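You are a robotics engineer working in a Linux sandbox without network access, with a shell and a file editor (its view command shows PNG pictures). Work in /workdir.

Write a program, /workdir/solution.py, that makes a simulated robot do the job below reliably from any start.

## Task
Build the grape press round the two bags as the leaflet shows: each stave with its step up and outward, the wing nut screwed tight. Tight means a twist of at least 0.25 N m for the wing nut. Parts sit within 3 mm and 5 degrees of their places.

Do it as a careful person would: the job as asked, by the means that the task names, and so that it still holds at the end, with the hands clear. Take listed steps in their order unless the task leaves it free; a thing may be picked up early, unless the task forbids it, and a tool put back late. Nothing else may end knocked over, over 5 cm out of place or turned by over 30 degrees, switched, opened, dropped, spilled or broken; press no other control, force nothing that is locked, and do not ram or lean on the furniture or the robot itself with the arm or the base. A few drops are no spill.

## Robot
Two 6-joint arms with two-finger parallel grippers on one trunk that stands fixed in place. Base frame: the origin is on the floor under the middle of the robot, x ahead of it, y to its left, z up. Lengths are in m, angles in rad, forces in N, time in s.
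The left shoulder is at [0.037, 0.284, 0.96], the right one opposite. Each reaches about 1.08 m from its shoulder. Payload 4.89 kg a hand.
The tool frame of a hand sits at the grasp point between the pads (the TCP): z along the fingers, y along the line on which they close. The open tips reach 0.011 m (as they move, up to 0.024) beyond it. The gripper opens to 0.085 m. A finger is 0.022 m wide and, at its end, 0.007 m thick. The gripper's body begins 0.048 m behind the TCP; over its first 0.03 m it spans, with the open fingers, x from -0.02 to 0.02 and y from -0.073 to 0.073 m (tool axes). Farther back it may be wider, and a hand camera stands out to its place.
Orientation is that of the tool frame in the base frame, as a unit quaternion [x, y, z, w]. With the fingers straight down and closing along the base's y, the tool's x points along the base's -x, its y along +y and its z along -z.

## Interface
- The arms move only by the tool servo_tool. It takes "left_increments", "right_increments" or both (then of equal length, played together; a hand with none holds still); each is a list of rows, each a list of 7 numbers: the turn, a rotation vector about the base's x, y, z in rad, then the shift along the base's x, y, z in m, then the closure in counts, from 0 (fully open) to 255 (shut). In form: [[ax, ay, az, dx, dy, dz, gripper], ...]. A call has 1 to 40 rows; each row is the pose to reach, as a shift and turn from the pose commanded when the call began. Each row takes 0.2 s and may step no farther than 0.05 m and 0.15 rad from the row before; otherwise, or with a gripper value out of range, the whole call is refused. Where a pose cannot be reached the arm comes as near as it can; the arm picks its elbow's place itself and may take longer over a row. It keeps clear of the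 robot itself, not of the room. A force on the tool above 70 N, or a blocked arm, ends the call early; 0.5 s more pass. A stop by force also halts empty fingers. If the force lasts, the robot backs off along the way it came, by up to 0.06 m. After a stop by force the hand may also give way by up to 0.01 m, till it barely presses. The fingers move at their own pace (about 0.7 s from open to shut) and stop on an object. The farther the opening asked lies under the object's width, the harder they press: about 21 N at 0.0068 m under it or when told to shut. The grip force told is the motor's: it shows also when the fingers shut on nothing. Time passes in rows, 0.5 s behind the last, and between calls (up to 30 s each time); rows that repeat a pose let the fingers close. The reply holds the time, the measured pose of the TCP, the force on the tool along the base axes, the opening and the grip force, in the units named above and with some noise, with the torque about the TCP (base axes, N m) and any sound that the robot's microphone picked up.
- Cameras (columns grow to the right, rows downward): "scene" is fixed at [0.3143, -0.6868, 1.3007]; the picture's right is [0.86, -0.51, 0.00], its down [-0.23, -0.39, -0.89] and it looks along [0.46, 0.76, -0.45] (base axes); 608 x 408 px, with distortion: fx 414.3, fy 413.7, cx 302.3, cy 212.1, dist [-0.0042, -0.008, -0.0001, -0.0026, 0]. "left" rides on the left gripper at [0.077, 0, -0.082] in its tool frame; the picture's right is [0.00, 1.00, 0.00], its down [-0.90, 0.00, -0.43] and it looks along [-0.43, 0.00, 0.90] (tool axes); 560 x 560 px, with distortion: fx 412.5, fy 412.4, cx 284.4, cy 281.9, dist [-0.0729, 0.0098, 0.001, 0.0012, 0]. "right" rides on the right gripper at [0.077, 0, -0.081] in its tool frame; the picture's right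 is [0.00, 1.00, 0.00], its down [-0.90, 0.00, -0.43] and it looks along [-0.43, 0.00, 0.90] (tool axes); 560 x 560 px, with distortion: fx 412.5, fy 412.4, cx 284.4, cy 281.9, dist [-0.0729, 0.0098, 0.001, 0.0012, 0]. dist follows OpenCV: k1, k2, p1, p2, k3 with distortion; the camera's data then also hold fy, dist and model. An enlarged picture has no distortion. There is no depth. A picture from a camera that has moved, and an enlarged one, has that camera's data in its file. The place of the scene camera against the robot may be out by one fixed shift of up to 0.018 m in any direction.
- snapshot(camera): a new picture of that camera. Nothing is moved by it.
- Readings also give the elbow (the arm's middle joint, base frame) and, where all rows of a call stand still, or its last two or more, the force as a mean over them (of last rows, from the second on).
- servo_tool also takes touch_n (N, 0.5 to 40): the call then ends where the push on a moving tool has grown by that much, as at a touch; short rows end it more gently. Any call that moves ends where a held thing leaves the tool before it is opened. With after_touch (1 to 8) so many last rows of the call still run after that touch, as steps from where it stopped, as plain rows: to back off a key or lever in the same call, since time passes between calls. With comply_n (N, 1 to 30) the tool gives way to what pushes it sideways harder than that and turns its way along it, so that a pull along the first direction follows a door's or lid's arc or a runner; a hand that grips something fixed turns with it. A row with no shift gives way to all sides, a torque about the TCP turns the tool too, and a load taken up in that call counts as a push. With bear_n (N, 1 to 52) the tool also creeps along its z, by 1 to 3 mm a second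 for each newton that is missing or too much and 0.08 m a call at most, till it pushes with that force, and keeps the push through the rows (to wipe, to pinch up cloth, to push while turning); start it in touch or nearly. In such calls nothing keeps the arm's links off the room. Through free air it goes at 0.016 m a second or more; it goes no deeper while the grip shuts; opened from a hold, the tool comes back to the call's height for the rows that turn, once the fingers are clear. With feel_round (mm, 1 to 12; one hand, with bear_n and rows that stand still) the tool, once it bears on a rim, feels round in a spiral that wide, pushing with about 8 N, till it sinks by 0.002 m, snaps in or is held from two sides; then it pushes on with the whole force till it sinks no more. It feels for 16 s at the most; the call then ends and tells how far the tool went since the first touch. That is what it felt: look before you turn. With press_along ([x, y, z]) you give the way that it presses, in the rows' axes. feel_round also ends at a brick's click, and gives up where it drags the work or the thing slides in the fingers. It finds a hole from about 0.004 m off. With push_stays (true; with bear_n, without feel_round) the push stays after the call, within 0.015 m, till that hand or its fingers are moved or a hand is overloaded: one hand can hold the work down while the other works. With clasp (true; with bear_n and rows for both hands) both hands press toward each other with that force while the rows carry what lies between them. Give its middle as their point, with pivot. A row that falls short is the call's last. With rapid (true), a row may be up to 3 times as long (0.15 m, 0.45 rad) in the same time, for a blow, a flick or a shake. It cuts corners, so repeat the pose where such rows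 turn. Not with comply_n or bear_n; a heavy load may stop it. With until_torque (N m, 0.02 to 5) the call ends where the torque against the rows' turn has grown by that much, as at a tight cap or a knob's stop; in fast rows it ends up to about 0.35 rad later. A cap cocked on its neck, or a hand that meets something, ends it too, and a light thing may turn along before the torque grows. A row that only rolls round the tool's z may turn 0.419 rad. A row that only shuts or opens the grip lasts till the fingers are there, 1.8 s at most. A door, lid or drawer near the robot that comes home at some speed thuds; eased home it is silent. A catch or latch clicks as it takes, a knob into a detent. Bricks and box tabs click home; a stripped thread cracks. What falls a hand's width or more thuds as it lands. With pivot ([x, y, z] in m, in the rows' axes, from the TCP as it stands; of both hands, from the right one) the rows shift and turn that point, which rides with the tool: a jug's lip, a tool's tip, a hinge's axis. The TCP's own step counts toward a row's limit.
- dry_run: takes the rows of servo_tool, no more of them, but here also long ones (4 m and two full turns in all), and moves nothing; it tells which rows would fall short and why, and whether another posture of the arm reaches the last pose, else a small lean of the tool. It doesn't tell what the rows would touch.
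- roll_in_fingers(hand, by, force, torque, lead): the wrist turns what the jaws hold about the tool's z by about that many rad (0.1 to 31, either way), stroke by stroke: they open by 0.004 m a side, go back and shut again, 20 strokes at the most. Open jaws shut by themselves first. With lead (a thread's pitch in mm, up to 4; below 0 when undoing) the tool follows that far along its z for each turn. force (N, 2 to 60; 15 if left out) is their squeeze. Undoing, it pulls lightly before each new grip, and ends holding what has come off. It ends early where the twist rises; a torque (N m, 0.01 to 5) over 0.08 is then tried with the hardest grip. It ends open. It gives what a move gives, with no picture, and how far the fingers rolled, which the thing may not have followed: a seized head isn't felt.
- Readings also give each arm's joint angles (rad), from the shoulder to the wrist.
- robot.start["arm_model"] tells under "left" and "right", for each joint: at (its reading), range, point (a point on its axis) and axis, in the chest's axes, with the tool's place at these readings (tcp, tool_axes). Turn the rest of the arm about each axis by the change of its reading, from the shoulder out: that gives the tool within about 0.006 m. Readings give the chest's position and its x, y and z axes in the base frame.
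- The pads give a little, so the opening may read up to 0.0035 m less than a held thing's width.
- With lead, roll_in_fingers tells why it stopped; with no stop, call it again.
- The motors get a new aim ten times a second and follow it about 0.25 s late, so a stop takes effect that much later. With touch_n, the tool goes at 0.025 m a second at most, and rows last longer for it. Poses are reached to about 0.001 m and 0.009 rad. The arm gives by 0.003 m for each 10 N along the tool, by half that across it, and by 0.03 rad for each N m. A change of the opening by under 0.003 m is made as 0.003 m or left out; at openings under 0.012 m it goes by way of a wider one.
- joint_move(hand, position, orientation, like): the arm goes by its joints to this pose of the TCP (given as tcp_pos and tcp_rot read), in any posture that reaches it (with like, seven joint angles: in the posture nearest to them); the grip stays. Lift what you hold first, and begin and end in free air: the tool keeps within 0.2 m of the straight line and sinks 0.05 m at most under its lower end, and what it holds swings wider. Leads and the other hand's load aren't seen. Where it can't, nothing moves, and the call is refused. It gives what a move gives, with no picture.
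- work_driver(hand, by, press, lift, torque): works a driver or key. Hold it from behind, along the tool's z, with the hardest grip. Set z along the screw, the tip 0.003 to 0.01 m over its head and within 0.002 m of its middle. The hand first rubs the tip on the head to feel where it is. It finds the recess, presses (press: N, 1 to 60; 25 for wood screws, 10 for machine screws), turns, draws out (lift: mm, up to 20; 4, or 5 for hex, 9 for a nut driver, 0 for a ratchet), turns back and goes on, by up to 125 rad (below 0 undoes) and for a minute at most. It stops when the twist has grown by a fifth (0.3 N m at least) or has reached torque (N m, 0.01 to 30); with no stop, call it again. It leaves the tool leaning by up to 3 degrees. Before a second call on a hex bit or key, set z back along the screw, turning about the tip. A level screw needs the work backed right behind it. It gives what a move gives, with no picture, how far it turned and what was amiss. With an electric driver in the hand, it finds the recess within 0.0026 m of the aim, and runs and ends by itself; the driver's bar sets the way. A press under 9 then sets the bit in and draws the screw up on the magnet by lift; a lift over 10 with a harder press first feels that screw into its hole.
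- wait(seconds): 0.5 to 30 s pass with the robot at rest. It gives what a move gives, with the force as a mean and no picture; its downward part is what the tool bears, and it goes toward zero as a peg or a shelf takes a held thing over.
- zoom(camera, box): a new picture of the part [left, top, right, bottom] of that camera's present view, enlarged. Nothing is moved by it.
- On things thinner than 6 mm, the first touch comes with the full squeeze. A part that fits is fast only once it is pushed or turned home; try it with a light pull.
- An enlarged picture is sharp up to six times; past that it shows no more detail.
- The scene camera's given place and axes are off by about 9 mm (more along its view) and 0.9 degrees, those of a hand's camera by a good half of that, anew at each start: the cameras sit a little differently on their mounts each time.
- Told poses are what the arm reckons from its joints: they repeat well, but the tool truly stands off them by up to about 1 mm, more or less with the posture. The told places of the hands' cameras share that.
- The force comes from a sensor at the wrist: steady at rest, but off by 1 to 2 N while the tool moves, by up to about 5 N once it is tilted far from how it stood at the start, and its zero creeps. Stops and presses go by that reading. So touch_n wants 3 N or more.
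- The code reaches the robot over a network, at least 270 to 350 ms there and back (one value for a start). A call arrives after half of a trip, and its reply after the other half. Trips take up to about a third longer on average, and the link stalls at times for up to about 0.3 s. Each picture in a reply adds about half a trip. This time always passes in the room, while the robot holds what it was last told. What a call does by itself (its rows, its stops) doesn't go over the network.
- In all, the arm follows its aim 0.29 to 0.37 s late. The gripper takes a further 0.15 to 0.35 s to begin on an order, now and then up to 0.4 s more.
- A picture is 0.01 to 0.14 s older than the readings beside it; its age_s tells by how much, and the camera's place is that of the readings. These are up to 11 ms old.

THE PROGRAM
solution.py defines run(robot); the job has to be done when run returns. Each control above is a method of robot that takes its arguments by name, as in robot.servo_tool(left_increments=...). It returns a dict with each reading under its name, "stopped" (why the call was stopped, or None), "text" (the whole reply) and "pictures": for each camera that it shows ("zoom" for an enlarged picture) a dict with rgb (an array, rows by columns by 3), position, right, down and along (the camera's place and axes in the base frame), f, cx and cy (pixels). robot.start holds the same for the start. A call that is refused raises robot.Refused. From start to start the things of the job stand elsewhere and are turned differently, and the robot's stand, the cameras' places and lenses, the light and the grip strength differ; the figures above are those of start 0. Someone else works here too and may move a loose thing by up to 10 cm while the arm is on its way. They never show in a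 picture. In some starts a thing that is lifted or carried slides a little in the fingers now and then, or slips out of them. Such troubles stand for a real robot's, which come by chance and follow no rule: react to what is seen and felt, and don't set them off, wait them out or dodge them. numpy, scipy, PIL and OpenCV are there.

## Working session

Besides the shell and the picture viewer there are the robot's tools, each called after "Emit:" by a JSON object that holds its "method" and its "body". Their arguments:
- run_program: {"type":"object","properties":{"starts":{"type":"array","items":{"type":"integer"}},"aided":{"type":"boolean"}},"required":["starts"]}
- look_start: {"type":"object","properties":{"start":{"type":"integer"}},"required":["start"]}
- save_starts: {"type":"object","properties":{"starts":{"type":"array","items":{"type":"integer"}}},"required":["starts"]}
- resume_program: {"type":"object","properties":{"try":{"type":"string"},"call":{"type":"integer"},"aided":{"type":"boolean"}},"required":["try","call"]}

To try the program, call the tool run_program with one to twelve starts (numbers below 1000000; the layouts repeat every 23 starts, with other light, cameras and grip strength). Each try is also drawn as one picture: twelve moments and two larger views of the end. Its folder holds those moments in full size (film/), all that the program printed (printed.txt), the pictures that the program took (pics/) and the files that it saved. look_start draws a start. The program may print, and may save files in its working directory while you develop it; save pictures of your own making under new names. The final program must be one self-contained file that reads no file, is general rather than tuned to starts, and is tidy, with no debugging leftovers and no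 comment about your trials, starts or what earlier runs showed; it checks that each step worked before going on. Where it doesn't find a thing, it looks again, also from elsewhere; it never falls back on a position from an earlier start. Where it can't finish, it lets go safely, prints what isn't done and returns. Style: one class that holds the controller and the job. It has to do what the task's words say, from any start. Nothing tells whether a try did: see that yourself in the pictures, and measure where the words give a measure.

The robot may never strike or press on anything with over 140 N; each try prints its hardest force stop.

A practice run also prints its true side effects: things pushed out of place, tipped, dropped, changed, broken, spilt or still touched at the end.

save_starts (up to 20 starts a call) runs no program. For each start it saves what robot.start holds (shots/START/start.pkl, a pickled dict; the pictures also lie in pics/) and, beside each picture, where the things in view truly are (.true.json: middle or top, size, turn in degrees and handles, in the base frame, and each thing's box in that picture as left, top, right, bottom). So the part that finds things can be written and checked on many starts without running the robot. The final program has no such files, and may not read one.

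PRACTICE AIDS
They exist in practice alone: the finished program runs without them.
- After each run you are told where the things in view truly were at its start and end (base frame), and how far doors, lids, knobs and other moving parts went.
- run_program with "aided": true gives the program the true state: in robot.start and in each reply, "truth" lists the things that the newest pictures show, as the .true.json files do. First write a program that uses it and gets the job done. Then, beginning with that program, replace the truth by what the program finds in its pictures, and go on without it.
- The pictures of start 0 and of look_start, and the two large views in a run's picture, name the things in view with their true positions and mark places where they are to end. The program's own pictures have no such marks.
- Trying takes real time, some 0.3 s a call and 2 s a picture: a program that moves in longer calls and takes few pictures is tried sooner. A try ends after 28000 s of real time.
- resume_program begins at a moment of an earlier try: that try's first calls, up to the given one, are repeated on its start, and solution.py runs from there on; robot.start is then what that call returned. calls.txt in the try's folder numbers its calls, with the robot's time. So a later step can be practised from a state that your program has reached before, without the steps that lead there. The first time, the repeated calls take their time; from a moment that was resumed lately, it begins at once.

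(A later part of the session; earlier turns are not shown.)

```bash
cd /workdir; cat src/40_finding.py src/50_planning.py
```

```text
    # ------------------------------------------------------------------ finding things

    def footprints(self, views, colour, levels, area, step):
        """A map of where something of this colour may stand that reaches through both levels."""
        total, count = 0, 0
        for view in views:
            layers = [self.project(view, self.table_grid(area, step, level)) for level in levels]
            seen = self.in_sight(view, layers[0]) & self.in_sight(view, layers[1])
            total += seen * np.minimum(*(self.sample(self.colours(view)[colour], layer) for layer in layers))
            count += seen
        return (total / np.maximum(count, 1)).astype(np.float32)

    def detect(self, views, kind, area=AREA, rest=None, step=0.002):
        """Poses at which a thing of this kind, lying as given, matches a coloured patch; the best first."""
        rest = np.eye(4) if rest is None else rest
        pieces = [self.put(rest, piece) for piece in self.shapes[kind]]
        corners = np.vstack(pieces)
        levels = (0.032, 0.046) if kind == "press" else corners[:, 2].max() * np.array([0.15, 0.6])
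        middle = np.r_[(corners.min(axis=0) + corners.max(axis=0))[:2] / 2, 0]
        half = int(norm((corners - middle)[:, :2], axis=1).max() / step) + 7
        stamps = []
        for yaw in np.arange(0, 2 * np.pi, np.pi / 24):
            turned = self.pose(yaw=yaw) @ self.pose(-middle)
            fine = np.zeros((4 * half + 2,) * 2, np.uint8)
            for piece in pieces:
                cells = (self.put(turned, piece)[:, 1::-1] / step + half) * 2 + 0.5
                cv2.fillConvexPoly(fine, np.round(cv2.convexHull(cells.astype(np.float32)) * 16).astype(np.int32), 1, shift=4)
            inside = cv2.resize(fine.astype(np.float32), None, fx=0.5, fy=0.5, interpolation=cv2.INTER_AREA)
            band = abs(cv2.distanceTransform((inside < 0.5).astype(np.uint8), cv2.DIST_L2, 3) - 3.5) < 2
            stamps.append((turned, (inside / inside.sum() - 0.8 * band / band.sum()).astype(np.float32)))
        field = self.footprints(views, COLOUR[kind], levels, area, step)
        padded = np.pad(field, half)
        count, _, stats, _ = cv2.connectedComponentsWithStats(cv2.dilate((field > 0.35).astype(np.uint8), np.ones((5, 5))))
        found = []
        for left, top, width, height, cells in stats[1:count]:
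            if cells < 0.5 * inside.sum():
                continue
            patch = padded[top:top + height + 2 * half, left:left + width + 2 * half]
            scores = np.array([cv2.matchTemplate(patch, stamp, cv2.TM_CCORR) for _, stamp in stamps])
            for _ in range(3):
                k, i, j = np.unravel_index(np.argmax(scores), scores.shape)
                if scores[k, i, j] > 0.25:
                    at = (area[0] + (top + i) * step, area[2] + (left + j) * step, TABLE)
                    found.append((scores[k, i, j], self.pose(at) @ stamps[k][0] @ rest))
                scores[:, max(i - 15, 0):i + 16, max(j - 15, 0):j + 16] = 0
        return sorted(found, key=lambda item: -item[0])

    @staticmethod
    def socket_rims():
        """Points on the inner and outer top edges of the ring of sockets, and the edges' directions."""
        angles, along = np.repeat(np.arange(12) * np.pi / 6, 7), np.tile(np.linspace(-0.012, 0.012, 7), 12)
        out = np.c_[np.cos(angles), np.sin(angles), 0 * angles]
        tangents = np.cross((0, 0, 1), out)
        points = [out * radius + tangents * along[:, None] + (0, 0, RING_TOP) for radius in (0.0526, 0.0695)]
        return np.vstack(points), np.vstack([tangents] * 2)

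    def calibrate(self, hand, views, press):
        """Finds how the hand's camera really sits, and the press with it, from views with different turns."""
        spread = np.array([0.008] * 3 + [0.015] * 3 + [0.05, 0.05, 0.3])
        guess = np.zeros(9)

        def adopt(x):
            self.mount_error[hand] = self.pose(x[:3], turn=x[3:6])
            return press @ self.pose((x[6], x[7], 0), x[8])

        for span in (36, 20, 10, 5, 3, 2, 1.5, 1.5):
            T = adopt(guess)
            seen = [self.observe(view, "press", self.shapes["press"], T, span) for view in views]

            def misses(x):
                moved = adopt(x)
                return np.concatenate([((self.project(v, self.put(moved, p)) - q) * n).sum(axis=1) * trust
                                       for v, p, n, q, trust, _ in seen] + [0.5 * x / spread])

            solved = least_squares(misses, guess, loss="cauchy", f_scale=span / 4, x_scale=spread, max_nfev=12)
            guess = solved.x
        self.press[hand] = adopt(guess)
        trusted = np.concatenate([item[4] for item in seen]) > 0.25
        return np.mean(trusted & (abs(solved.fun[:-9]) < 1))

    def facing(self, point, yaw, height, back=0.02):
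        """A tool pose, its fingers at that height, from which the camera has the point well in view."""
        ahead = np.array([np.cos(yaw), np.sin(yaw), 0])
        return self.tool_pose(np.r_[point[:2], height] - back * ahead, yaw)

    def survey(self, shift=0.0):
        """Pictures of the whole table from above."""
        views = []
        for left, right in ((0.20, -0.11), (0.52, -0.42)):
            self.travel({"left": self.tool_pose((0.73 + shift, left + shift, 1.13)),
                         "right": self.tool_pose((0.73 + shift, right + shift, 1.13))})
            views += [self.look(hand) for hand in HANDS]
        return views

    def turned_press(self, views, press):
        """The press's pose, turned about its axis till the spout and the feet fall on red, with none beside them."""
        marks = [(-r, y, 0.035, -0.5 if y else 1) for r in (0.104, 0.108, 0.112) for y in (-0.013, 0, 0.013)]
        marks += [(*self.put(self.pose(yaw=k * 2 * np.pi / 3), (0.118, y, 0.004)), 1)
                  for k in range(3) for y in (-0.007, 0.007)]
        marks, yaws, score = np.array(marks), np.radians(np.arange(-180, 180, 2)), 0
        for view in views:
            seen, support = self.fit([view], "press", press, (0.02, 0.02, 1e-5, 1e-5, 1e-5, 1e-5), (20, 10, 5),
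                                     pieces=self.shapes["press"][:1])
            points = np.array([self.put(seen @ self.pose(yaw=yaw), marks[:, :3]) for yaw in yaws])
            score += support * self.sample(self.colours(view)["red"], self.project(view, points)) @ marks[:, 3]
        spout_to_robot = 1 + 0.15 * np.cos(yaws + self.yaw_of(press))
        return press @ self.pose(yaw=yaws[np.argmax(score * spout_to_robot)])

    def find_press(self, views):
        """Finds the press, and calibrates both cameras on it."""
        found = self.detect(views, "press")
        if not found or found[0][0] < 0.5:
            return False
        press = self.turned_press(views, found[0][1])
        for hand, side in (("right", 1), ("left", -1)):
            own = [view for view in views if view.hand == hand
                   and norm(view.tool[:2, 3] - press[:2, 3]) < 0.45]
            for yaw, height in ((-1.2, 1.0), (0.35, 0.955), (1.95, 0.97)):
                self.go(hand, self.facing(press[:3, 3], side * yaw, height))
                own.append(self.look(hand))
            if self.calibrate(hand, own, press) < 0.4:
                return False
            self.calibrated.add(hand)
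            press = self.press[hand]
        return True

    def pieces(self, kind, T):
        return [self.put(T, piece) for piece in self.shapes[kind]]

    def middle(self, kind, T):
        corners = np.vstack(self.pieces(kind, T))
        return (corners.min(axis=0) + corners.max(axis=0)) / 2

    def surroundings(self, hand, spot, but=None, radius=0.15, with_press=True):
        """The convex pieces that come near a spot: of the press, and of all things but one."""
        pieces = self.pieces("press", self.press[hand]) if with_press else []
        for thing in self.things:
            if thing is not but:
                pieces += self.pieces(thing.kind, thing.pose)
        return [piece for piece in pieces
                if norm(np.clip(spot[:2], piece[:, :2].min(axis=0), piece[:, :2].max(axis=0)) - spot[:2]) < radius]

    def slots(self, rack):
        return [rack.pose @ self.pose((0, (k - 2.5) * STAVE_PITCH, RACK_FLOOR), np.pi / 2) for k in range(6)]

    def steepest(self, views, spot, count=3):
        """The views that show a spot best: those that have it in sight, the most nearly above it first."""
        def slant(view):
            sight = view.told[:3, 3] - spot
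            return norm(sight[:2]) / sight[2]

        showing = [view for view in views if self.in_sight(view, self.project(view, [spot]))[0]]
        return sorted(showing, key=slant)[:count] or views[:1]

    def best_fit(self, views, kind, T, turns, but=None, spread=0.008, spans=(14, 10, 6, 3, 2), pieces=None):
        """The best fit of a thing that stands on the table, begun from each of these turns about its middle."""
        spot = self.middle(kind, T)
        views = self.steepest(views, spot)
        others = self.surroundings(views[0].hand, spot, but, 0.12)
        spread = (spread, spread, 1e-5, 1e-5, 1e-5, {"block": 1e-5, "stave": 0.05}.get(kind, 0.3))
        fits = [self.fit(views, kind, self.pose(spot, turn) @ self.pose(-spot) @ T, spread, spans, others, pieces)
                for turn in turns]
        return max(fits, key=lambda item: item[1])

    def find_staves(self, views, rack):
        """Lists the staves that stand in a rack, with the side that their steps are on."""
        def wooden(slot):
            points = self.put(slot, self.box((-1, 1), (-8, 8), (75, 98)))
            return np.mean([self.sample(self.colours(view)["wood"], self.project(view, points))
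                            for view in self.steepest(views, points.mean(axis=0))]) > 0.6

        post = self.box((-5, 5), (-12.5, 12.5), (0, 95))
        posts = [self.put(inv(rack.pose) @ slot, post) for slot in self.slots(rack) if wooden(slot)]
        rack.pose, _ = self.best_fit(views, "rack", rack.pose, (0,), rack, pieces=self.shapes["rack"] + posts)
        staves = [Record(kind="stave", pose=slot, placed=False) for slot in self.slots(rack) if wooden(slot)]
        self.things += staves
        for stave in staves:
            stave.pose, support = self.best_fit(views, "stave", stave.pose, (0, np.pi), stave, 0.001, (4, 2, 2))
            if support < 0.45:
                self.forget(stave)

    def find_parts(self, views):
        """Lists anew what lies loose on the table."""
        self.things = [thing for thing in self.things if thing.placed]
        for kind, count in COUNT.items():
            if kind == "stave":
                continue
            for score, T in self.detect(views, kind):
                if score < 0.5 or len(self.every(kind)) == count:
                    break
                spot = self.middle(kind, T)
                if self.room(spot[None] * (1, 1, 0), self.walls(self.surroundings("left", spot))) < 0.005:
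                    continue
                turns = {"bag": np.arange(10) * np.pi / 5, "nut": (0, np.pi / 2)}.get(kind, (0,))
                T, support = self.best_fit(views, kind, T, turns)
                if support > 0.35:
                    self.things.append(Record(kind=kind, pose=T, placed=False))
                    if kind == "rack":
                        self.find_staves(views, self.things[-1])

    def every(self, kind):
        return [thing for thing in self.things if thing.kind == kind]

    def forget(self, thing):
        self.things = [other for other in self.things if other is not thing]

    # ------------------------------------------------------------------ planning grips

    @staticmethod
    def bites(kind):
        """Where the pads may take a part.

        Each is a point between the pads, the angle from the part's x axis along which they close, the width
        there and how far below the point the tips go (all in mm and degrees), and a cost.
        """
        if kind == "bag":
            widths = {y: np.sqrt(50 ** 2 - max(abs(y) - 11, 0) ** 2) - 9 for y in (0, -22, 22, -24, 24)}
            return [((9 + width / 2, y, 56), 0, width, 12, abs(y) / 6) for y, width in widths.items()]
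        if kind == "stave":
            return [((-2, 0, 94), 0, 6, 8.5, 0), ((0, 0, 92), 90, 25, 9, 4)]
        if kind == "hoop":
            return [((0, y, 9), 0, 11.6, 7.5, abs(y) / 4 - 20) for y in (-80, 80, -83, 83)] + [
                ((65.5 * np.cos(a), 65.5 * np.sin(a), 9), np.degrees(a), 4, 7.5, 3)
                for a in np.radians((0, 30, 55, 125, 150, 180, 210, 235, 305, 330))]
        if kind == "board":
            return [((x, 0, 21), 90, 60, 7.5, abs(x - 24) / 5) for x in (24, 20)] + [
                ((24, y, 21), 0, 12, 7.5, abs(y) / 12) for y in (0, -18, 18, -20, 20)]
        if kind == "block":
            return [((0, 0, 20), angle, 58, 11, 0) for angle in range(0, 180, 30)]
        return [((0, 0, 17), 0, 28, 10, 0), ((0, 0, 22), 90, 58, 10, 4)]

    def holds(self, part):
        """Ways to take a part as it lies, as tool poses in the part's frame.

        The tool may lean about the line on which it closes. A slant of that line itself lengthens the reach
        but makes a poor grip; the pads then bring a thin part in line with them, and leave a wide one as it stands.
        """
        holds, middle = [], self.middle(part.kind, part.pose)
        for point, angle, width, depth, cost in self.bites(part.kind):
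            bite = part.pose @ self.pose(np.divide(point, 1000), np.radians(angle))
            width, depth = width / 1000, min(depth / 1000, bite[2, 3] - TABLE - 0.0015)
            if abs(bite[2, 0]) > 0.3:
                continue
            for side in (1, -1):
                frame, level = bite.copy(), np.cross(side * bite[:3, 0], (0, 0, -1))
                level /= norm(level)
                frame[:3, :3] = np.c_[level, side * bite[:3, 0], np.cross(level, side * bite[:3, 0])]
                out_of_sight = 100 * max(0, (frame[:3, 3] - middle) @ level - 0.02)
                for slant in (0,) if part.kind == "stave" else (0, -0.13, 0.13, -0.24, 0.24):
                    short = 0 if part.kind == "bag" else (width / 2 + 0.016) * abs(slant)
                    if 2 * depth - short - width / 2 * abs(slant) < 0.006:
                        continue
                    for lean in LEANS:
                        beyond = (depth - short - 0.011 * abs(np.sin(lean))) / np.cos(lean)
                        leant = self.pose(turn=(0, lean, 0)) @ self.pose((0, 0, beyond - self.tip(width)))
                        approach = inv(part.pose) @ frame @ self.pose(turn=(slant, 0, 0)) @ leant
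                        holds.append(Record(bite=inv(part.pose) @ frame, width=width, slant=abs(slant), approach=approach,
                                            grip=approach if width > 0.02 else inv(part.pose) @ frame @ leant,
                                            cost=cost + out_of_sight + (slant / 0.06) ** 2))
        return holds

    def strain(self, hand, T):
        """A cost for tool poses that lean or come near the arm's limits; infinite beyond them."""
        stretch, roll, _ = self.posture(hand, self.above(T, 0.04))
        lean = np.arccos(np.clip(-T[..., 2, 2], -1, 1))
        cost = (lean / 0.4) ** 2 + (roll / 2.6) ** 4 + np.exp((stretch - FULL_REACH) / 0.015) + stretch
        return np.where((stretch < FULL_REACH) & (abs(roll) < FULL_ROLL) & (lean < 0.95), cost, np.inf)

    def options(self, part, places, holds):
        """Grips that are in reach both where the part lies and at one of these places; the cheapest first."""
        approaches = part.pose @ np.array([hold.approach for hold in holds])
        grips, costs = np.array([hold.grip for hold in holds]), np.array([hold.cost for hold in holds])
        options = []
        for hand in HANDS:
            taking = costs + self.strain(hand, approaches)
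            for place in places:
                total = taking + self.strain(hand, self.press[hand] @ place @ grips)
                options += [(total[k], hand, k, place) for k in np.flatnonzero(np.isfinite(total))]
        return sorted(options, key=lambda option: option[0])

    def clearance(self, T, opening, walls):
        """How close the hand comes to things at this pose."""
        key = round(opening, 3)
        if key not in self.clouds:
            self.clouds[key] = np.vstack([self.surface(piece, 0.003 if piece[:, 2].max() > -0.08 else 0.01)
                                          for piece in self.hand_shape(key)])
        points = self.put(T, self.clouds[key])
        return self.room(points, walls) if points[:, 2].min() > TABLE + 0.0008 else -1

    def cramp(self, T, opening, walls):
        """A cost for want of room; infinite if there is too little."""
        room = self.clearance(T, opening, walls)
        return np.inf if room < 0.0012 else (max(0.006 - room, 0) / 0.003) ** 2

    def plan(self, part, places, holds=None):
        """The best way for one hand to bring a part to one of these places, or None."""
        holds = self.holds(part) if holds is None else holds
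        best, takings, tested = Record(cost=np.inf), {}, 0
        options = self.options(part, places, holds) if holds else []
        near_part = self.walls(self.surroundings("left", part.pose[:3, 3], radius=0.22))
        near_place = self.walls(self.surroundings("left", (self.press["left"] @ places[0])[:3, 3], part, 0.22))
        for cost, hand, k, place in options:
            if cost >= best.cost or tested > 900:
                break
            hold, tested = holds[k], tested + 1
            if k not in takings:
                takings[k] = min((self.cramp(part.pose @ hold.approach, hold.width + gap, near_part) + extra, hold.width + gap)
                                 for gap, extra in ((0.02, 0), (0.012, 0.5)))
            cost += takings[k][0]
            if cost < best.cost:
                cost += self.cramp(self.press[hand] @ place @ hold.grip, hold.width + RELEASE, near_place)
            if cost < best.cost:
                best = Record(cost=cost, part=part, hand=hand, hold=hold, opening=takings[k][1], place=place, final=True)
        return best if best.cost < np.inf else None

    def stations(self, part):
        """Where a part can be stood to take it anew: groups of poses that are alike, the handiest first."""
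        if part.kind == "stave":
            filled = np.array([(0, 0, 0)] + [stave.pose[:3, 3] for stave in self.every("stave") if stave is not part])
            groups = [[slot, slot @ self.pose(yaw=np.pi)] for rack in self.every("rack") for slot in self.slots(rack)
                      if norm(filled - slot[:3, 3], axis=1).min() > 0.01]
        else:
            middle = self.middle(part.kind, np.eye(4)) * (1, 1, 0)
            radius = norm((np.vstack(self.shapes[part.kind]) - middle)[:, :2], axis=1).max()
            disc = np.pad(np.vstack([self.arc(r, 36) for r in np.linspace(0, radius, 5)]), ((0, 0), (0, 1)))
            walls = self.walls(self.surroundings("left", self.press["left"][:3, 3], part, 1.0))
            groups = [[self.pose(spot, yaw) @ self.pose(-middle) for yaw in np.arange(8) * np.pi / 4]
                      for spot in self.table_grid((0.63 + radius, 0.92, -0.5, 0.6), 0.025, 0).reshape(-1, 3)
                      if self.room(disc + spot, walls) > 0.025]
        handy = (part.pose[:3, 3] + 2 * self.press["left"][:3, 3]) / 3 - (0.15, 0, 0)
        groups.sort(key=lambda group: norm(group[0][:3, 3] - handy))
        return [[inv(self.press["left"]) @ T for T in group] for group in groups]

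    def detour(self, part, places):
        """A plan that brings the part to a station from which it can go on to one of these places, or None."""
        lying, holds = part.pose, self.holds(part)
        for station in self.stations(part)[:25]:
            plan = self.plan(part, station, holds)
            if plan:
                part.pose = self.press[plan.hand] @ plan.place
                onward, part.pose = self.plan(part, places), lying
                if onward:
                    plan.cost, plan.final = plan.cost + onward.cost + 1, False
                    return plan

    def lands(self, hand, place):
        """Whether the hand can set the part down at this place, as the part really sits in it."""
        held = self.held[hand]
        T = self.press[hand] @ place @ inv(held.seat)
        walls = self.walls(self.surroundings(hand, T[:3, 3], held.part, 0.22))
        return self.reaches(hand, self.above(T, 0.02)) and self.clearance(T, held.hold.width + RELEASE, walls) > -0.001

    def retreat(self, plan):
        """A plan that brings the part in the hand to a station, or None."""
        for station in self.stations(plan.part):
            for place in sorted(station, key=lambda T: norm(self.turn_of(inv(T) @ plan.place))):
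                if self.lands(plan.hand, place):
                    return Record(part=plan.part, hand=plan.hand, place=place, final=False)
```

```bash
cd /workdir; cat src/60_handling.py src/70_job.py; cat dev/hooks.py dev/mk.sh dev/t_job.py dev/t_exp.py dev/embed.py
```

```text
    # ------------------------------------------------------------------ taking and setting down

    def feel_to(self, hand, goals, step=0.005, touch=6):
        """Moves slowly through these poses; ends early at a touch."""
        return self.play({hand: self.way(hand, goals, step)}, touch_n=touch)

    def let_go(self, hand, opening, rise=0.045):
        """Opens the fingers and draws them straight up."""
        self.held[hand] = None
        way = self.way(hand, [self.above(self.tool[hand], rise)], 0.012)
        self.play({hand: [opening, opening] + way})

    def holding(self, hand):
        width = self.held[hand].hold.width
        return max(width - 0.0055, 0.0007) < self.width[hand] < width + 0.0035

    def way_out(self, hand, part):
        """The level shift that a part needs, before it is lifted, to come out from under the press's bowl or spout."""
        points = np.vstack([self.surface(piece, 0.006) for piece in self.pieces(part.kind, part.pose)])
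        points = points[points[:, 2] < TABLE + FLOOR - 0.004]
        outward = (self.middle(part.kind, part.pose) - self.press[hand][:3, 3]) * (1, 1, 0)
        bowl = self.walls(self.pieces("press", self.press[hand])[:4])
        others = self.walls(self.surroundings(hand, part.pose[:3, 3], part, with_press=False))
        if len(points) and self.room(points, bowl) < 0.003:
            for distance in np.arange(0.004, 0.05, 0.004):
                for turn in (0, 0.5, -0.5, 1, -1):
                    shift = self.put(self.pose(yaw=turn), outward) * distance / norm(outward)
                    if self.room(points + shift, bowl + others) > 0.005:
                        return shift
        return np.zeros(3)

    def take(self, plan):
        """Looks at the part once more from close by, grips it and lifts it."""
        hand, part, hold = plan.hand, plan.part, plan.hold
        top = np.vstack(self.pieces(part.kind, part.pose))[:, 2].max()
        self.opening[hand] = plan.opening
        self.go(hand, self.raised(hand, part.pose @ hold.approach, max(top + 0.03, TABLE + 0.08)))
        pose, support = self.best_fit([self.look(hand)], part.kind, part.pose, (0,), part, 0.004, (16, 10, 6, 3, 2))
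        shift, part.pose = norm(self.middle(part.kind, pose) - self.middle(part.kind, part.pose)), pose
        if support < 0.45 or shift > 0.006:
            return False
        goal = pose @ hold.approach
        self.feel_to(hand, [self.raised(hand, goal, top + 0.012), goal])
        if norm(self.tool[hand][:3, 3] - goal[:3, 3]) > 0.004:
            self.let_go(hand, plan.opening)
            return False
        self.play({hand: [0.0]})
        # The pads centre the part and bring it in line; along them it stays as it was.
        missed = inv(goal) @ self.tool[hand]
        missed = self.pose(missed[:3, 3] * (1, 0, 1), turn=self.turn_of(missed) * (0, 1, 0))
        self.held[hand] = Record(part=part, hold=hold, seat=inv(hold.grip @ missed))
        aside = self.pose(self.way_out(hand, part)) @ self.tool[hand]
        if self.holding(hand) and not np.allclose(aside, self.tool[hand]):
            self.feel_to(hand, [self.above(self.tool[hand], 0.005), self.above(aside, 0.005)], touch=12)
        if self.holding(hand):
            self.play({hand: self.way(hand, [self.above(self.tool[hand], 0.03)], 0.008)})
        if not self.holding(hand):
            self.let_go(hand, plan.opening)
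        return self.held[hand] is not None

    def sight_held(self, hand, view):
        """Sees how the part sits in the fingers: it may have slid along the pads, or swung between them."""
        held = self.held[hand]
        kind, T = held.part.kind, view.tool @ held.seat
        frame = view.tool.copy()
        frame[:3, 3] = (T @ held.hold.bite)[:3, 3]
        spread = (0.0015, 0.001, 0.002, 0.01 + held.hold.slant / 4, 0.04, 0.015)

        def refit(slide, swing):
            start = self.above(frame @ self.pose(turn=(0, swing, 0)) @ inv(frame) @ T, -slide)
            return self.fit([view], kind, start, spread, (16, 10, 5, 3, 2), frame=frame)

        best = refit(0, 0)
        if best[1] < 0.7:
            fits = [refit(slide, swing) for slide in (0, 0.005, 0.01) for swing in (0, 0.12, -0.12, 0.25, -0.25)]
            best = max([best] + [fit for fit in fits if fit[1] > best[1] + 0.2], key=lambda fit: fit[1])
        if best[1] > 0.4:
            held.seat = inv(view.tool) @ best[0]
        return best[1]

    def sight_press(self, hand, view):
        """The press's pose as this view has it, which spares a held part the errors of the camera and the arm."""
        held = self.held[hand]
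        others = self.surroundings(hand, self.press[hand][:3, 3], held and held.part, 0.2, with_press=False)
        others += self.pieces(held.part.kind, view.tool @ held.seat) if held else []
        T, support = self.fit([view], "press", self.press[hand], (0.001, 0.001, 1e-5, 1e-5, 1e-5, 0.002), (4, 2, 1.5), others)
        return T if support > 0.4 else self.press[hand]

    def insert(self, plan):
        """Brings the held part to its place and lowers it into its guides. Tells whether it went home."""
        hand, place, kind = plan.hand, plan.place, plan.part.kind
        held, press = self.held[hand], self.press[hand]
        entry = (ENTRY[kind] if plan.final else RACK_TOP * (kind == "stave")) - place[2, 3]

        def goal(height, aside=(0, 0)):
            return self.above(press @ place @ self.pose((*aside, 0)) @ inv(held.seat), height)

        self.go(hand, self.raised(hand, goal(entry + 0.02)))
        for aside in SEARCH * (0.0012 if kind == "stave" else 0.002):
            if not self.holding(hand):
                break
            self.sight_held(hand, self.look(hand))
            if not self.lands(hand, place):
                break
            self.feel_to(hand, [self.raised(hand, goal(entry + 0.02)), goal(entry + 0.005)])
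            if not self.holding(hand):
                break
            if plan.final:
                press = self.sight_press(hand, self.look(hand))
            within = goal(max(entry - 0.004, 0), aside)
            self.play({hand: self.way(hand, [goal(entry + 0.003, aside), within], 0.002)
                       + self.way(hand, [goal(-0.002)], 0.005, start=within)}, touch_n=8)
            if self.holding(hand) and self.tool[hand][2, 3] - goal(0)[2, 3] < 0.005:
                plan.part.pose = press @ place
                return True
            self.feel_to(hand, [self.above(self.tool[hand], 0.004), goal(entry + 0.005)], touch=25)
            self.play({hand: self.way(hand, [self.raised(hand, goal(entry + 0.02))], 0.012)})
        return False

    def release(self, hand):
        self.let_go(hand, max(self.held[hand].hold.width + RELEASE, 0.013))

    def seated(self, hand, part, place):
        """Whether a picture shows the part at its place."""
        view = self.look(hand)
        goal = self.sight_press(hand, view) @ place
        others = self.surroundings(hand, goal[:3, 3], part)
        T, support = self.fit([view], part.kind, goal, (0.002, 0.002, 0.001, 0.02, 0.02, 0.05), (6, 4, 2), others)
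        return support, inv(goal) @ T

    # ------------------------------------------------------------------ the wing nut

    def twist(self, hand):
        """The torque with which the nut resists being screwed down."""
        return self.reading[hand + "_wrist_torque"][2]

    def stroke(self, hand, step):
        """Turns the held nut clockwise about the spindle as far as the wrist goes. Tells whether it got stiff."""
        axis = self.pose(self.tool[hand][:3, 3] if self.tool[hand][2, 2] < -0.9999 else self.press[hand][:3, 3])
        turned = 0
        while turned < 3:
            poses = [axis @ self.pose(yaw=-k * step) @ inv(axis) @ self.tool[hand] for k in range(1, 36)]
            poses = list(takewhile(lambda T: self.reaches(hand, T) and self.posture(hand, T)[1] > -2.75, poses))
            if not poses or not self.holding(hand):
                break
            if self.play({hand: poses}, bear_n=3, until_torque=1.4 * TWIST - (max(self.twist(hand), 0) if turned else 0)):
                return True
            turned += len(poses) * step
        return False

    def regrip(self, hand, nut):
        """Opens round the wings, turns back, looks where the nut is and takes its hub again."""
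        hub = self.pose((0, 0, 0.007 + self.tip(0.028))) @ self.tool_pose((0, 0, 0), np.pi / 2)

        def grip():
            grips = [nut.pose @ self.pose(yaw=yaw) @ hub for yaw in (0, np.pi)]
            return max((T for T in grips if self.reaches(hand, T)), key=lambda T: self.posture(hand, T)[1])

        def upright(T):
            return self.pose((*nut.pose[:2, 3], T[2, 3]), self.yaw_of(T))

        nut.pose, self.held[hand] = upright(self.tool[hand] @ self.held[hand].seat), None
        self.play({hand: [0.072]})
        self.play({hand: self.way(hand, [grip()], 0.005, 0.3)}, rapid=True)
        nut.pose, support = self.fit([self.look(hand)], "nut", nut.pose, (0.0005, 0.0005, 0.003, 1e-5, 1e-5, 0.3), (24, 16, 10, 5, 3, 2))
        if support < 0.4:
            return False
        self.play({hand: self.way(hand, [grip()], 0.005) + [0.0]})
        self.held[hand] = Record(part=nut, hold=Record(width=0.028), seat=inv(self.tool[hand]) @ nut.pose)
        return self.holding(hand)

    def tighten(self, hand, nut):
        """Screws the held nut down, stroke by stroke, till it lies on the block with the twist asked for."""
        for _ in range(20):
            gap = nut.pose[2, 3] - TABLE - BLOCK_TOP
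            if self.stroke(hand, 0.14 if gap > 0.0025 else 0.05):
                self.note(self.robot.wait(seconds=0.5))
                return self.twist(hand) > TWIST
            if not self.regrip(hand, nut):
                break
        return False

    # ------------------------------------------------------------------ the job

    def choose(self, kind, places):
        """The part and the plan for the first of these places, leaving parts that suit the later ones."""
        parts = [thing for thing in self.every(kind) if not thing.placed]
        holds = [self.holds(part) for part in parts]
        costs = np.full((len(parts), len(places)), 50.0)
        for i, part in enumerate(parts):
            crowding = 2 * np.exp((0.1 - norm((part.pose - self.press["left"])[:2, 3])) / 0.04)
            for j, alike in enumerate(places):
                options = self.options(part, alike, holds[i])
                costs[i, j] = (options[0][0] if options else 50) + crowding * j
        totals = []
        for i in range(len(parts)):
            rest = np.delete(costs, i, axis=0)[:, 1:]
            totals.append(costs[i, 0] + rest[linear_sum_assignment(rest)].sum())
        plans = []
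        for way_round in (self.plan, self.detour):
            for i in np.argsort(totals):
                plans += filter(None, [way_round(parts[i], places[0])])
                if plans and plans[-1].cost < 10:
                    return plans[-1]
        return min(plans, key=lambda plan: plan.cost, default=None)

    def deliver(self, plan):
        """Brings the part in the hand to its place or, where it won't go in, to a station. Tells how it was left."""
        hand = plan.hand
        home = self.insert(plan)
        if not home and self.holding(hand):
            plan = self.retreat(plan)
            home = plan and self.insert(plan)
        if not self.holding(hand):
            self.let_go(hand, OPEN, 0)
            return "lost"
        if not home:
            return "stuck"
        if plan.final and plan.part.kind == "nut":
            tight = self.tighten(hand, plan.part)
            self.let_go(hand, 0.072)
            self.seated(hand, plan.part, inv(self.press[hand]) @ plan.part.pose)
            return "placed" if tight else "stuck"
        self.release(hand)
        if plan.final:
            self.seated(hand, plan.part, plan.place)
            plan.part.placed = True
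        return "placed" if plan.final else "waiting"

    def install(self, kind, places):
        """Puts a part at the first of these places; where something is amiss, it looks round and begins anew."""
        for attempt in range(6):
            plan = self.choose(kind, places)
            outcome = self.deliver(plan) if plan and self.take(plan) else "lost"
            if outcome in ("placed", "stuck"):
                return outcome == "placed"
            if outcome == "lost":
                self.opening = dict.fromkeys(HANDS, OPEN)
                self.find_parts(self.survey(SHIFTS[attempt % 3]))
        return False

    def steps(self):
        """The leaflet's steps: a kind of part and its places in the press, each with the poses that are alike."""
        def sides(height):
            return [self.pose((0, 0, height), yaw) for yaw in (0, np.pi)]

        def any_turn(height):
            return [self.pose((0, 0, height), yaw) for yaw in np.arange(6) * np.pi / 3]

        sockets = [self.pose(yaw=(k - 3) * np.pi / 6) @ self.pose((SOCKET_RADIUS, 0, FLOOR)) for k in range(12)]
        return [("bag", [[T] for T in sides(FLOOR)]), ("stave", [[T] for T in sockets]), ("hoop", [sides(STEP_TOP)]),
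                ("board", [[T] for T in sides(BAG_TOP)]), ("block", [any_turn(BATTEN_TOP)]),
                ("nut", [any_turn(THREAD_TOP)])]


import pickle, time, re
np.set_printoptions(precision=1, suppress=True, linewidth=190)
LOG = open('log.txt', 'w', buffering=1)
def log(*a): print(*a, file=LOG)
def six(T): return 'd%s r%s' % (np.round(T[:3, 3] * 1000, 1), np.round(np.degrees(GrapePress.turn_of(T)), 1))
class Spy:
    def __init__(s, robot): s.r, s.start, s.Refused, s.n = robot, robot.start, robot.Refused, 0
    def __getattr__(s, name):
        def call(**k):
            s.n += 1
            return getattr(s.r, name)(**k)
        return call
class Dev(GrapePress):
    shots = 0
    def __init__(self, robot, d=None):
        if d is None: GrapePress.__init__(self, Spy(robot)); return
        self.robot, self.shapes, self.tool, self.width, self.clouds = Spy(robot), self.part_shapes(), {}, {}, {}
        self.restore(d); self.shoulder = d['shoulder']; self.note(robot.wait(seconds=0.5))
    def state(self): return dict(err=self.mount_error, press=self.press, grey=self.grey, things=self.things, held=self.held, opening=self.opening, calibrated=self.calibrated, mount=self.mount, shoulder=self.shoulder)
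    def restore(self, d):
        self.mount_error, self.press, self.grey, self.things, self.held, self.opening, self.calibrated, self.mount = (d[k] for k in 'err press grey things held opening calibrated mount'.split())
    def view_of(self, hand, picture):
        v = GrapePress.view_of(self, hand, picture)
        v.n = self.robot.n if self.robot.n else -1 - Dev.shots; Dev.shots += 1
        pickle.dump(dict(hand=hand, pic=picture, width=self.width[hand], **self.state()), open('v%03d.pkl' % v.n, 'wb'))
        return v
    def play(self, ways, **o):
        last = {h: [g for g in w if not np.isscalar(g)][-1:] for h, w in ways.items()}
        out = GrapePress.play(self, ways, **o); r = self.reading
        for h, g in last.items():
            log('  #%d %.1fs' % (self.robot.n, r['time_s']), h[0], o or '', 'z%.1f' % (self.tool[h][2, 3] * 1000 - 740),
                'miss %s %s' % (np.round((self.tool[h] - g[0])[:3, 3] * 1000, 1), np.round(np.degrees(self.turn_of(self.tool[h] @ inv(g[0]))), 1)) if g else '',
                'F', np.round(r[h + '_wrist_force'], 1), 'T', np.round(np.array(r[h + '_wrist_torque']) * 100), 'w%.1f' % (r[h + '_width'] * 1000), out or '',
                *[l for l in r['text'].split('\n') if re.search('sound|hear|thud|click|crack|short', l)])
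        return out
    def take(self, p):
        pickle.dump(self.state(), open('s%03d.pkl' % self.robot.n, 'wb'))
        G = p.part.pose @ p.hold.approach
        log('TAKE #%d' % self.robot.n, p.part.kind, np.round(p.part.pose[:2, 3] * 1000), p.hand, 'cost %.1f' % p.cost, 'bite', np.round(p.hold.bite[:3, 3] * 1000), 'lean %.0f slant %.0f' % (np.degrees(np.arccos(min(1, -G[2, 2]))), np.degrees(np.arcsin(G[2, 1]))), 'to', six(p.place))
        before = p.part.pose; ok = GrapePress.take(self, p)
        log('  took', ok, 'moved', six(inv(before) @ p.part.pose), 'support %.2f' % self.sup)
        return ok
    def best_fit(self, *a, **k):
        T, self.sup = GrapePress.best_fit(self, *a, **k); return T, self.sup
    def sight_held(self, hand, view):
        h = self.held[hand]; B = h.seat @ h.hold.bite; old = h.seat; s = GrapePress.sight_held(self, hand, view)
        F = self.pose(B[:3, 3])
        log('  held v%d' % view.n, six(inv(F) @ h.seat @ inv(old) @ F), 'origin', np.round((h.seat - old)[:3, 3] * 1000, 1), 'support %.2f' % s); return s
    def sight_press(self, hand, view):
        T = GrapePress.sight_press(self, hand, view); log('  press v%d' % view.n, six(inv(self.press[hand]) @ T)); return T
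    def seated(self, *a):
        s, D = GrapePress.seated(self, *a); log('  seated %.2f' % s, six(D)); return s, D
    def regrip(self, hand, nut):
        ok = GrapePress.regrip(self, hand, nut); log('  nut', ok, six(inv(self.press[hand]) @ nut.pose), 'roll %.2f' % self.posture(hand, self.tool[hand])[1]); return ok
    def tighten(self, hand, nut):
        pickle.dump(self.state(), open('s%03d.pkl' % self.robot.n, 'wb'))
        ok = GrapePress.tighten(self, hand, nut); log('TIGHT', ok, self.twist(hand), self.reading['text'][-200:]); print('tight', ok, self.twist(hand)); return ok
    def find_parts(self, views):
        GrapePress.find_parts(self, views); log('FOUND #%d' % self.robot.n, {k: len(self.every(k)) for k in COUNT})
#!/bin/bash
# mk.sh [tail.py ...] : builds solution.py from the sources, with the practice hooks if a tail is named
cd /workdir
if [ -n "$1" ]; then cat src/[0-8]*.py dev/hooks.py > solution.py; for f in "$@"; do cat dev/$f >> solution.py; done; else cat src/[0-9]*.py > solution.py; fi
python3 -m py_compile solution.py && wc -l solution.py

def run(robot):
    g = Dev(robot)
    views = [g.view_of(h, robot.start['pictures'][h]) for h in HANDS] + g.survey()
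    for h in HANDS: g.balance([v for v in views if v.hand == h])
    g.find_press(views); g.find_parts(views[2:])
    for kind, places in g.steps():
        for k in range(len(places)):
            if not g.install(kind, places[k:]):
                print('failed', kind, k); g.robot.snapshot(camera='scene'); return
    g.opening = dict.fromkeys(HANDS, OPEN); g.survey()
    g.travel({h: g.parked(h) for h in HANDS})

def run(robot):
    g = Dev(robot, STATE); h = 'left'
    def bad(): return not g.holding(h) or 'limit' in (g.reading['stopped'] or '')
    g.look(h)
    for k in range(6):
        g.roll(h, -0.4, 0.14, bear_n=4)
        if bad(): g.look(h); return
    g.look(h)
    g.feel_to(h, [g.above(g.tool[h], 0.004)], 0.002, 6); log(g.reading['text'][-300:])
    g.look(h)
    g.roll(h, -0.01, 0.14, bear_n=3)
    for k in range(3):
        g.play({h: [0.07]}); g.roll(h, np.pi, 0.39); g.look(h); g.play({h: [0.0]})
        g.roll(h, -np.pi, 0.14 if k == 0 else 0.39, until_torque=0.35, **({'bear_n': 3} if k != 1 else {}))
        if bad(): g.look(h); return
    g.look(h)
    for k in range(4):
        g.roll(h, 0.4, 0.14, bear_n=3)
        if bad(): g.look(h); return
    g.look(h)
# embed.py run_dir file.pkl : writes dev/state.py, the saved state for a resumed try
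import sys,pickle,base64,re,numpy as np
d=pickle.load(open(sys.argv[1]+'/'+sys.argv[2],'rb')); d.pop('pic',None)
s=int(re.search(r'start(\d+)',sys.argv[1]).group(1))
if 'shoulder' not in d:
    st=pickle.load(open(f'/workdir/shots/{s}/start.pkl','rb'))
    d['shoulder']={h:np.add(st['chest position'],st['arm_model'][h]['point'][0]) for h in ('left','right')}
open('/workdir/dev/state.py','w').write('\nimport base64\nSTATE = pickle.loads(base64.b64decode(%r))\n'%base64.b64encode(pickle.dumps(d)))
```

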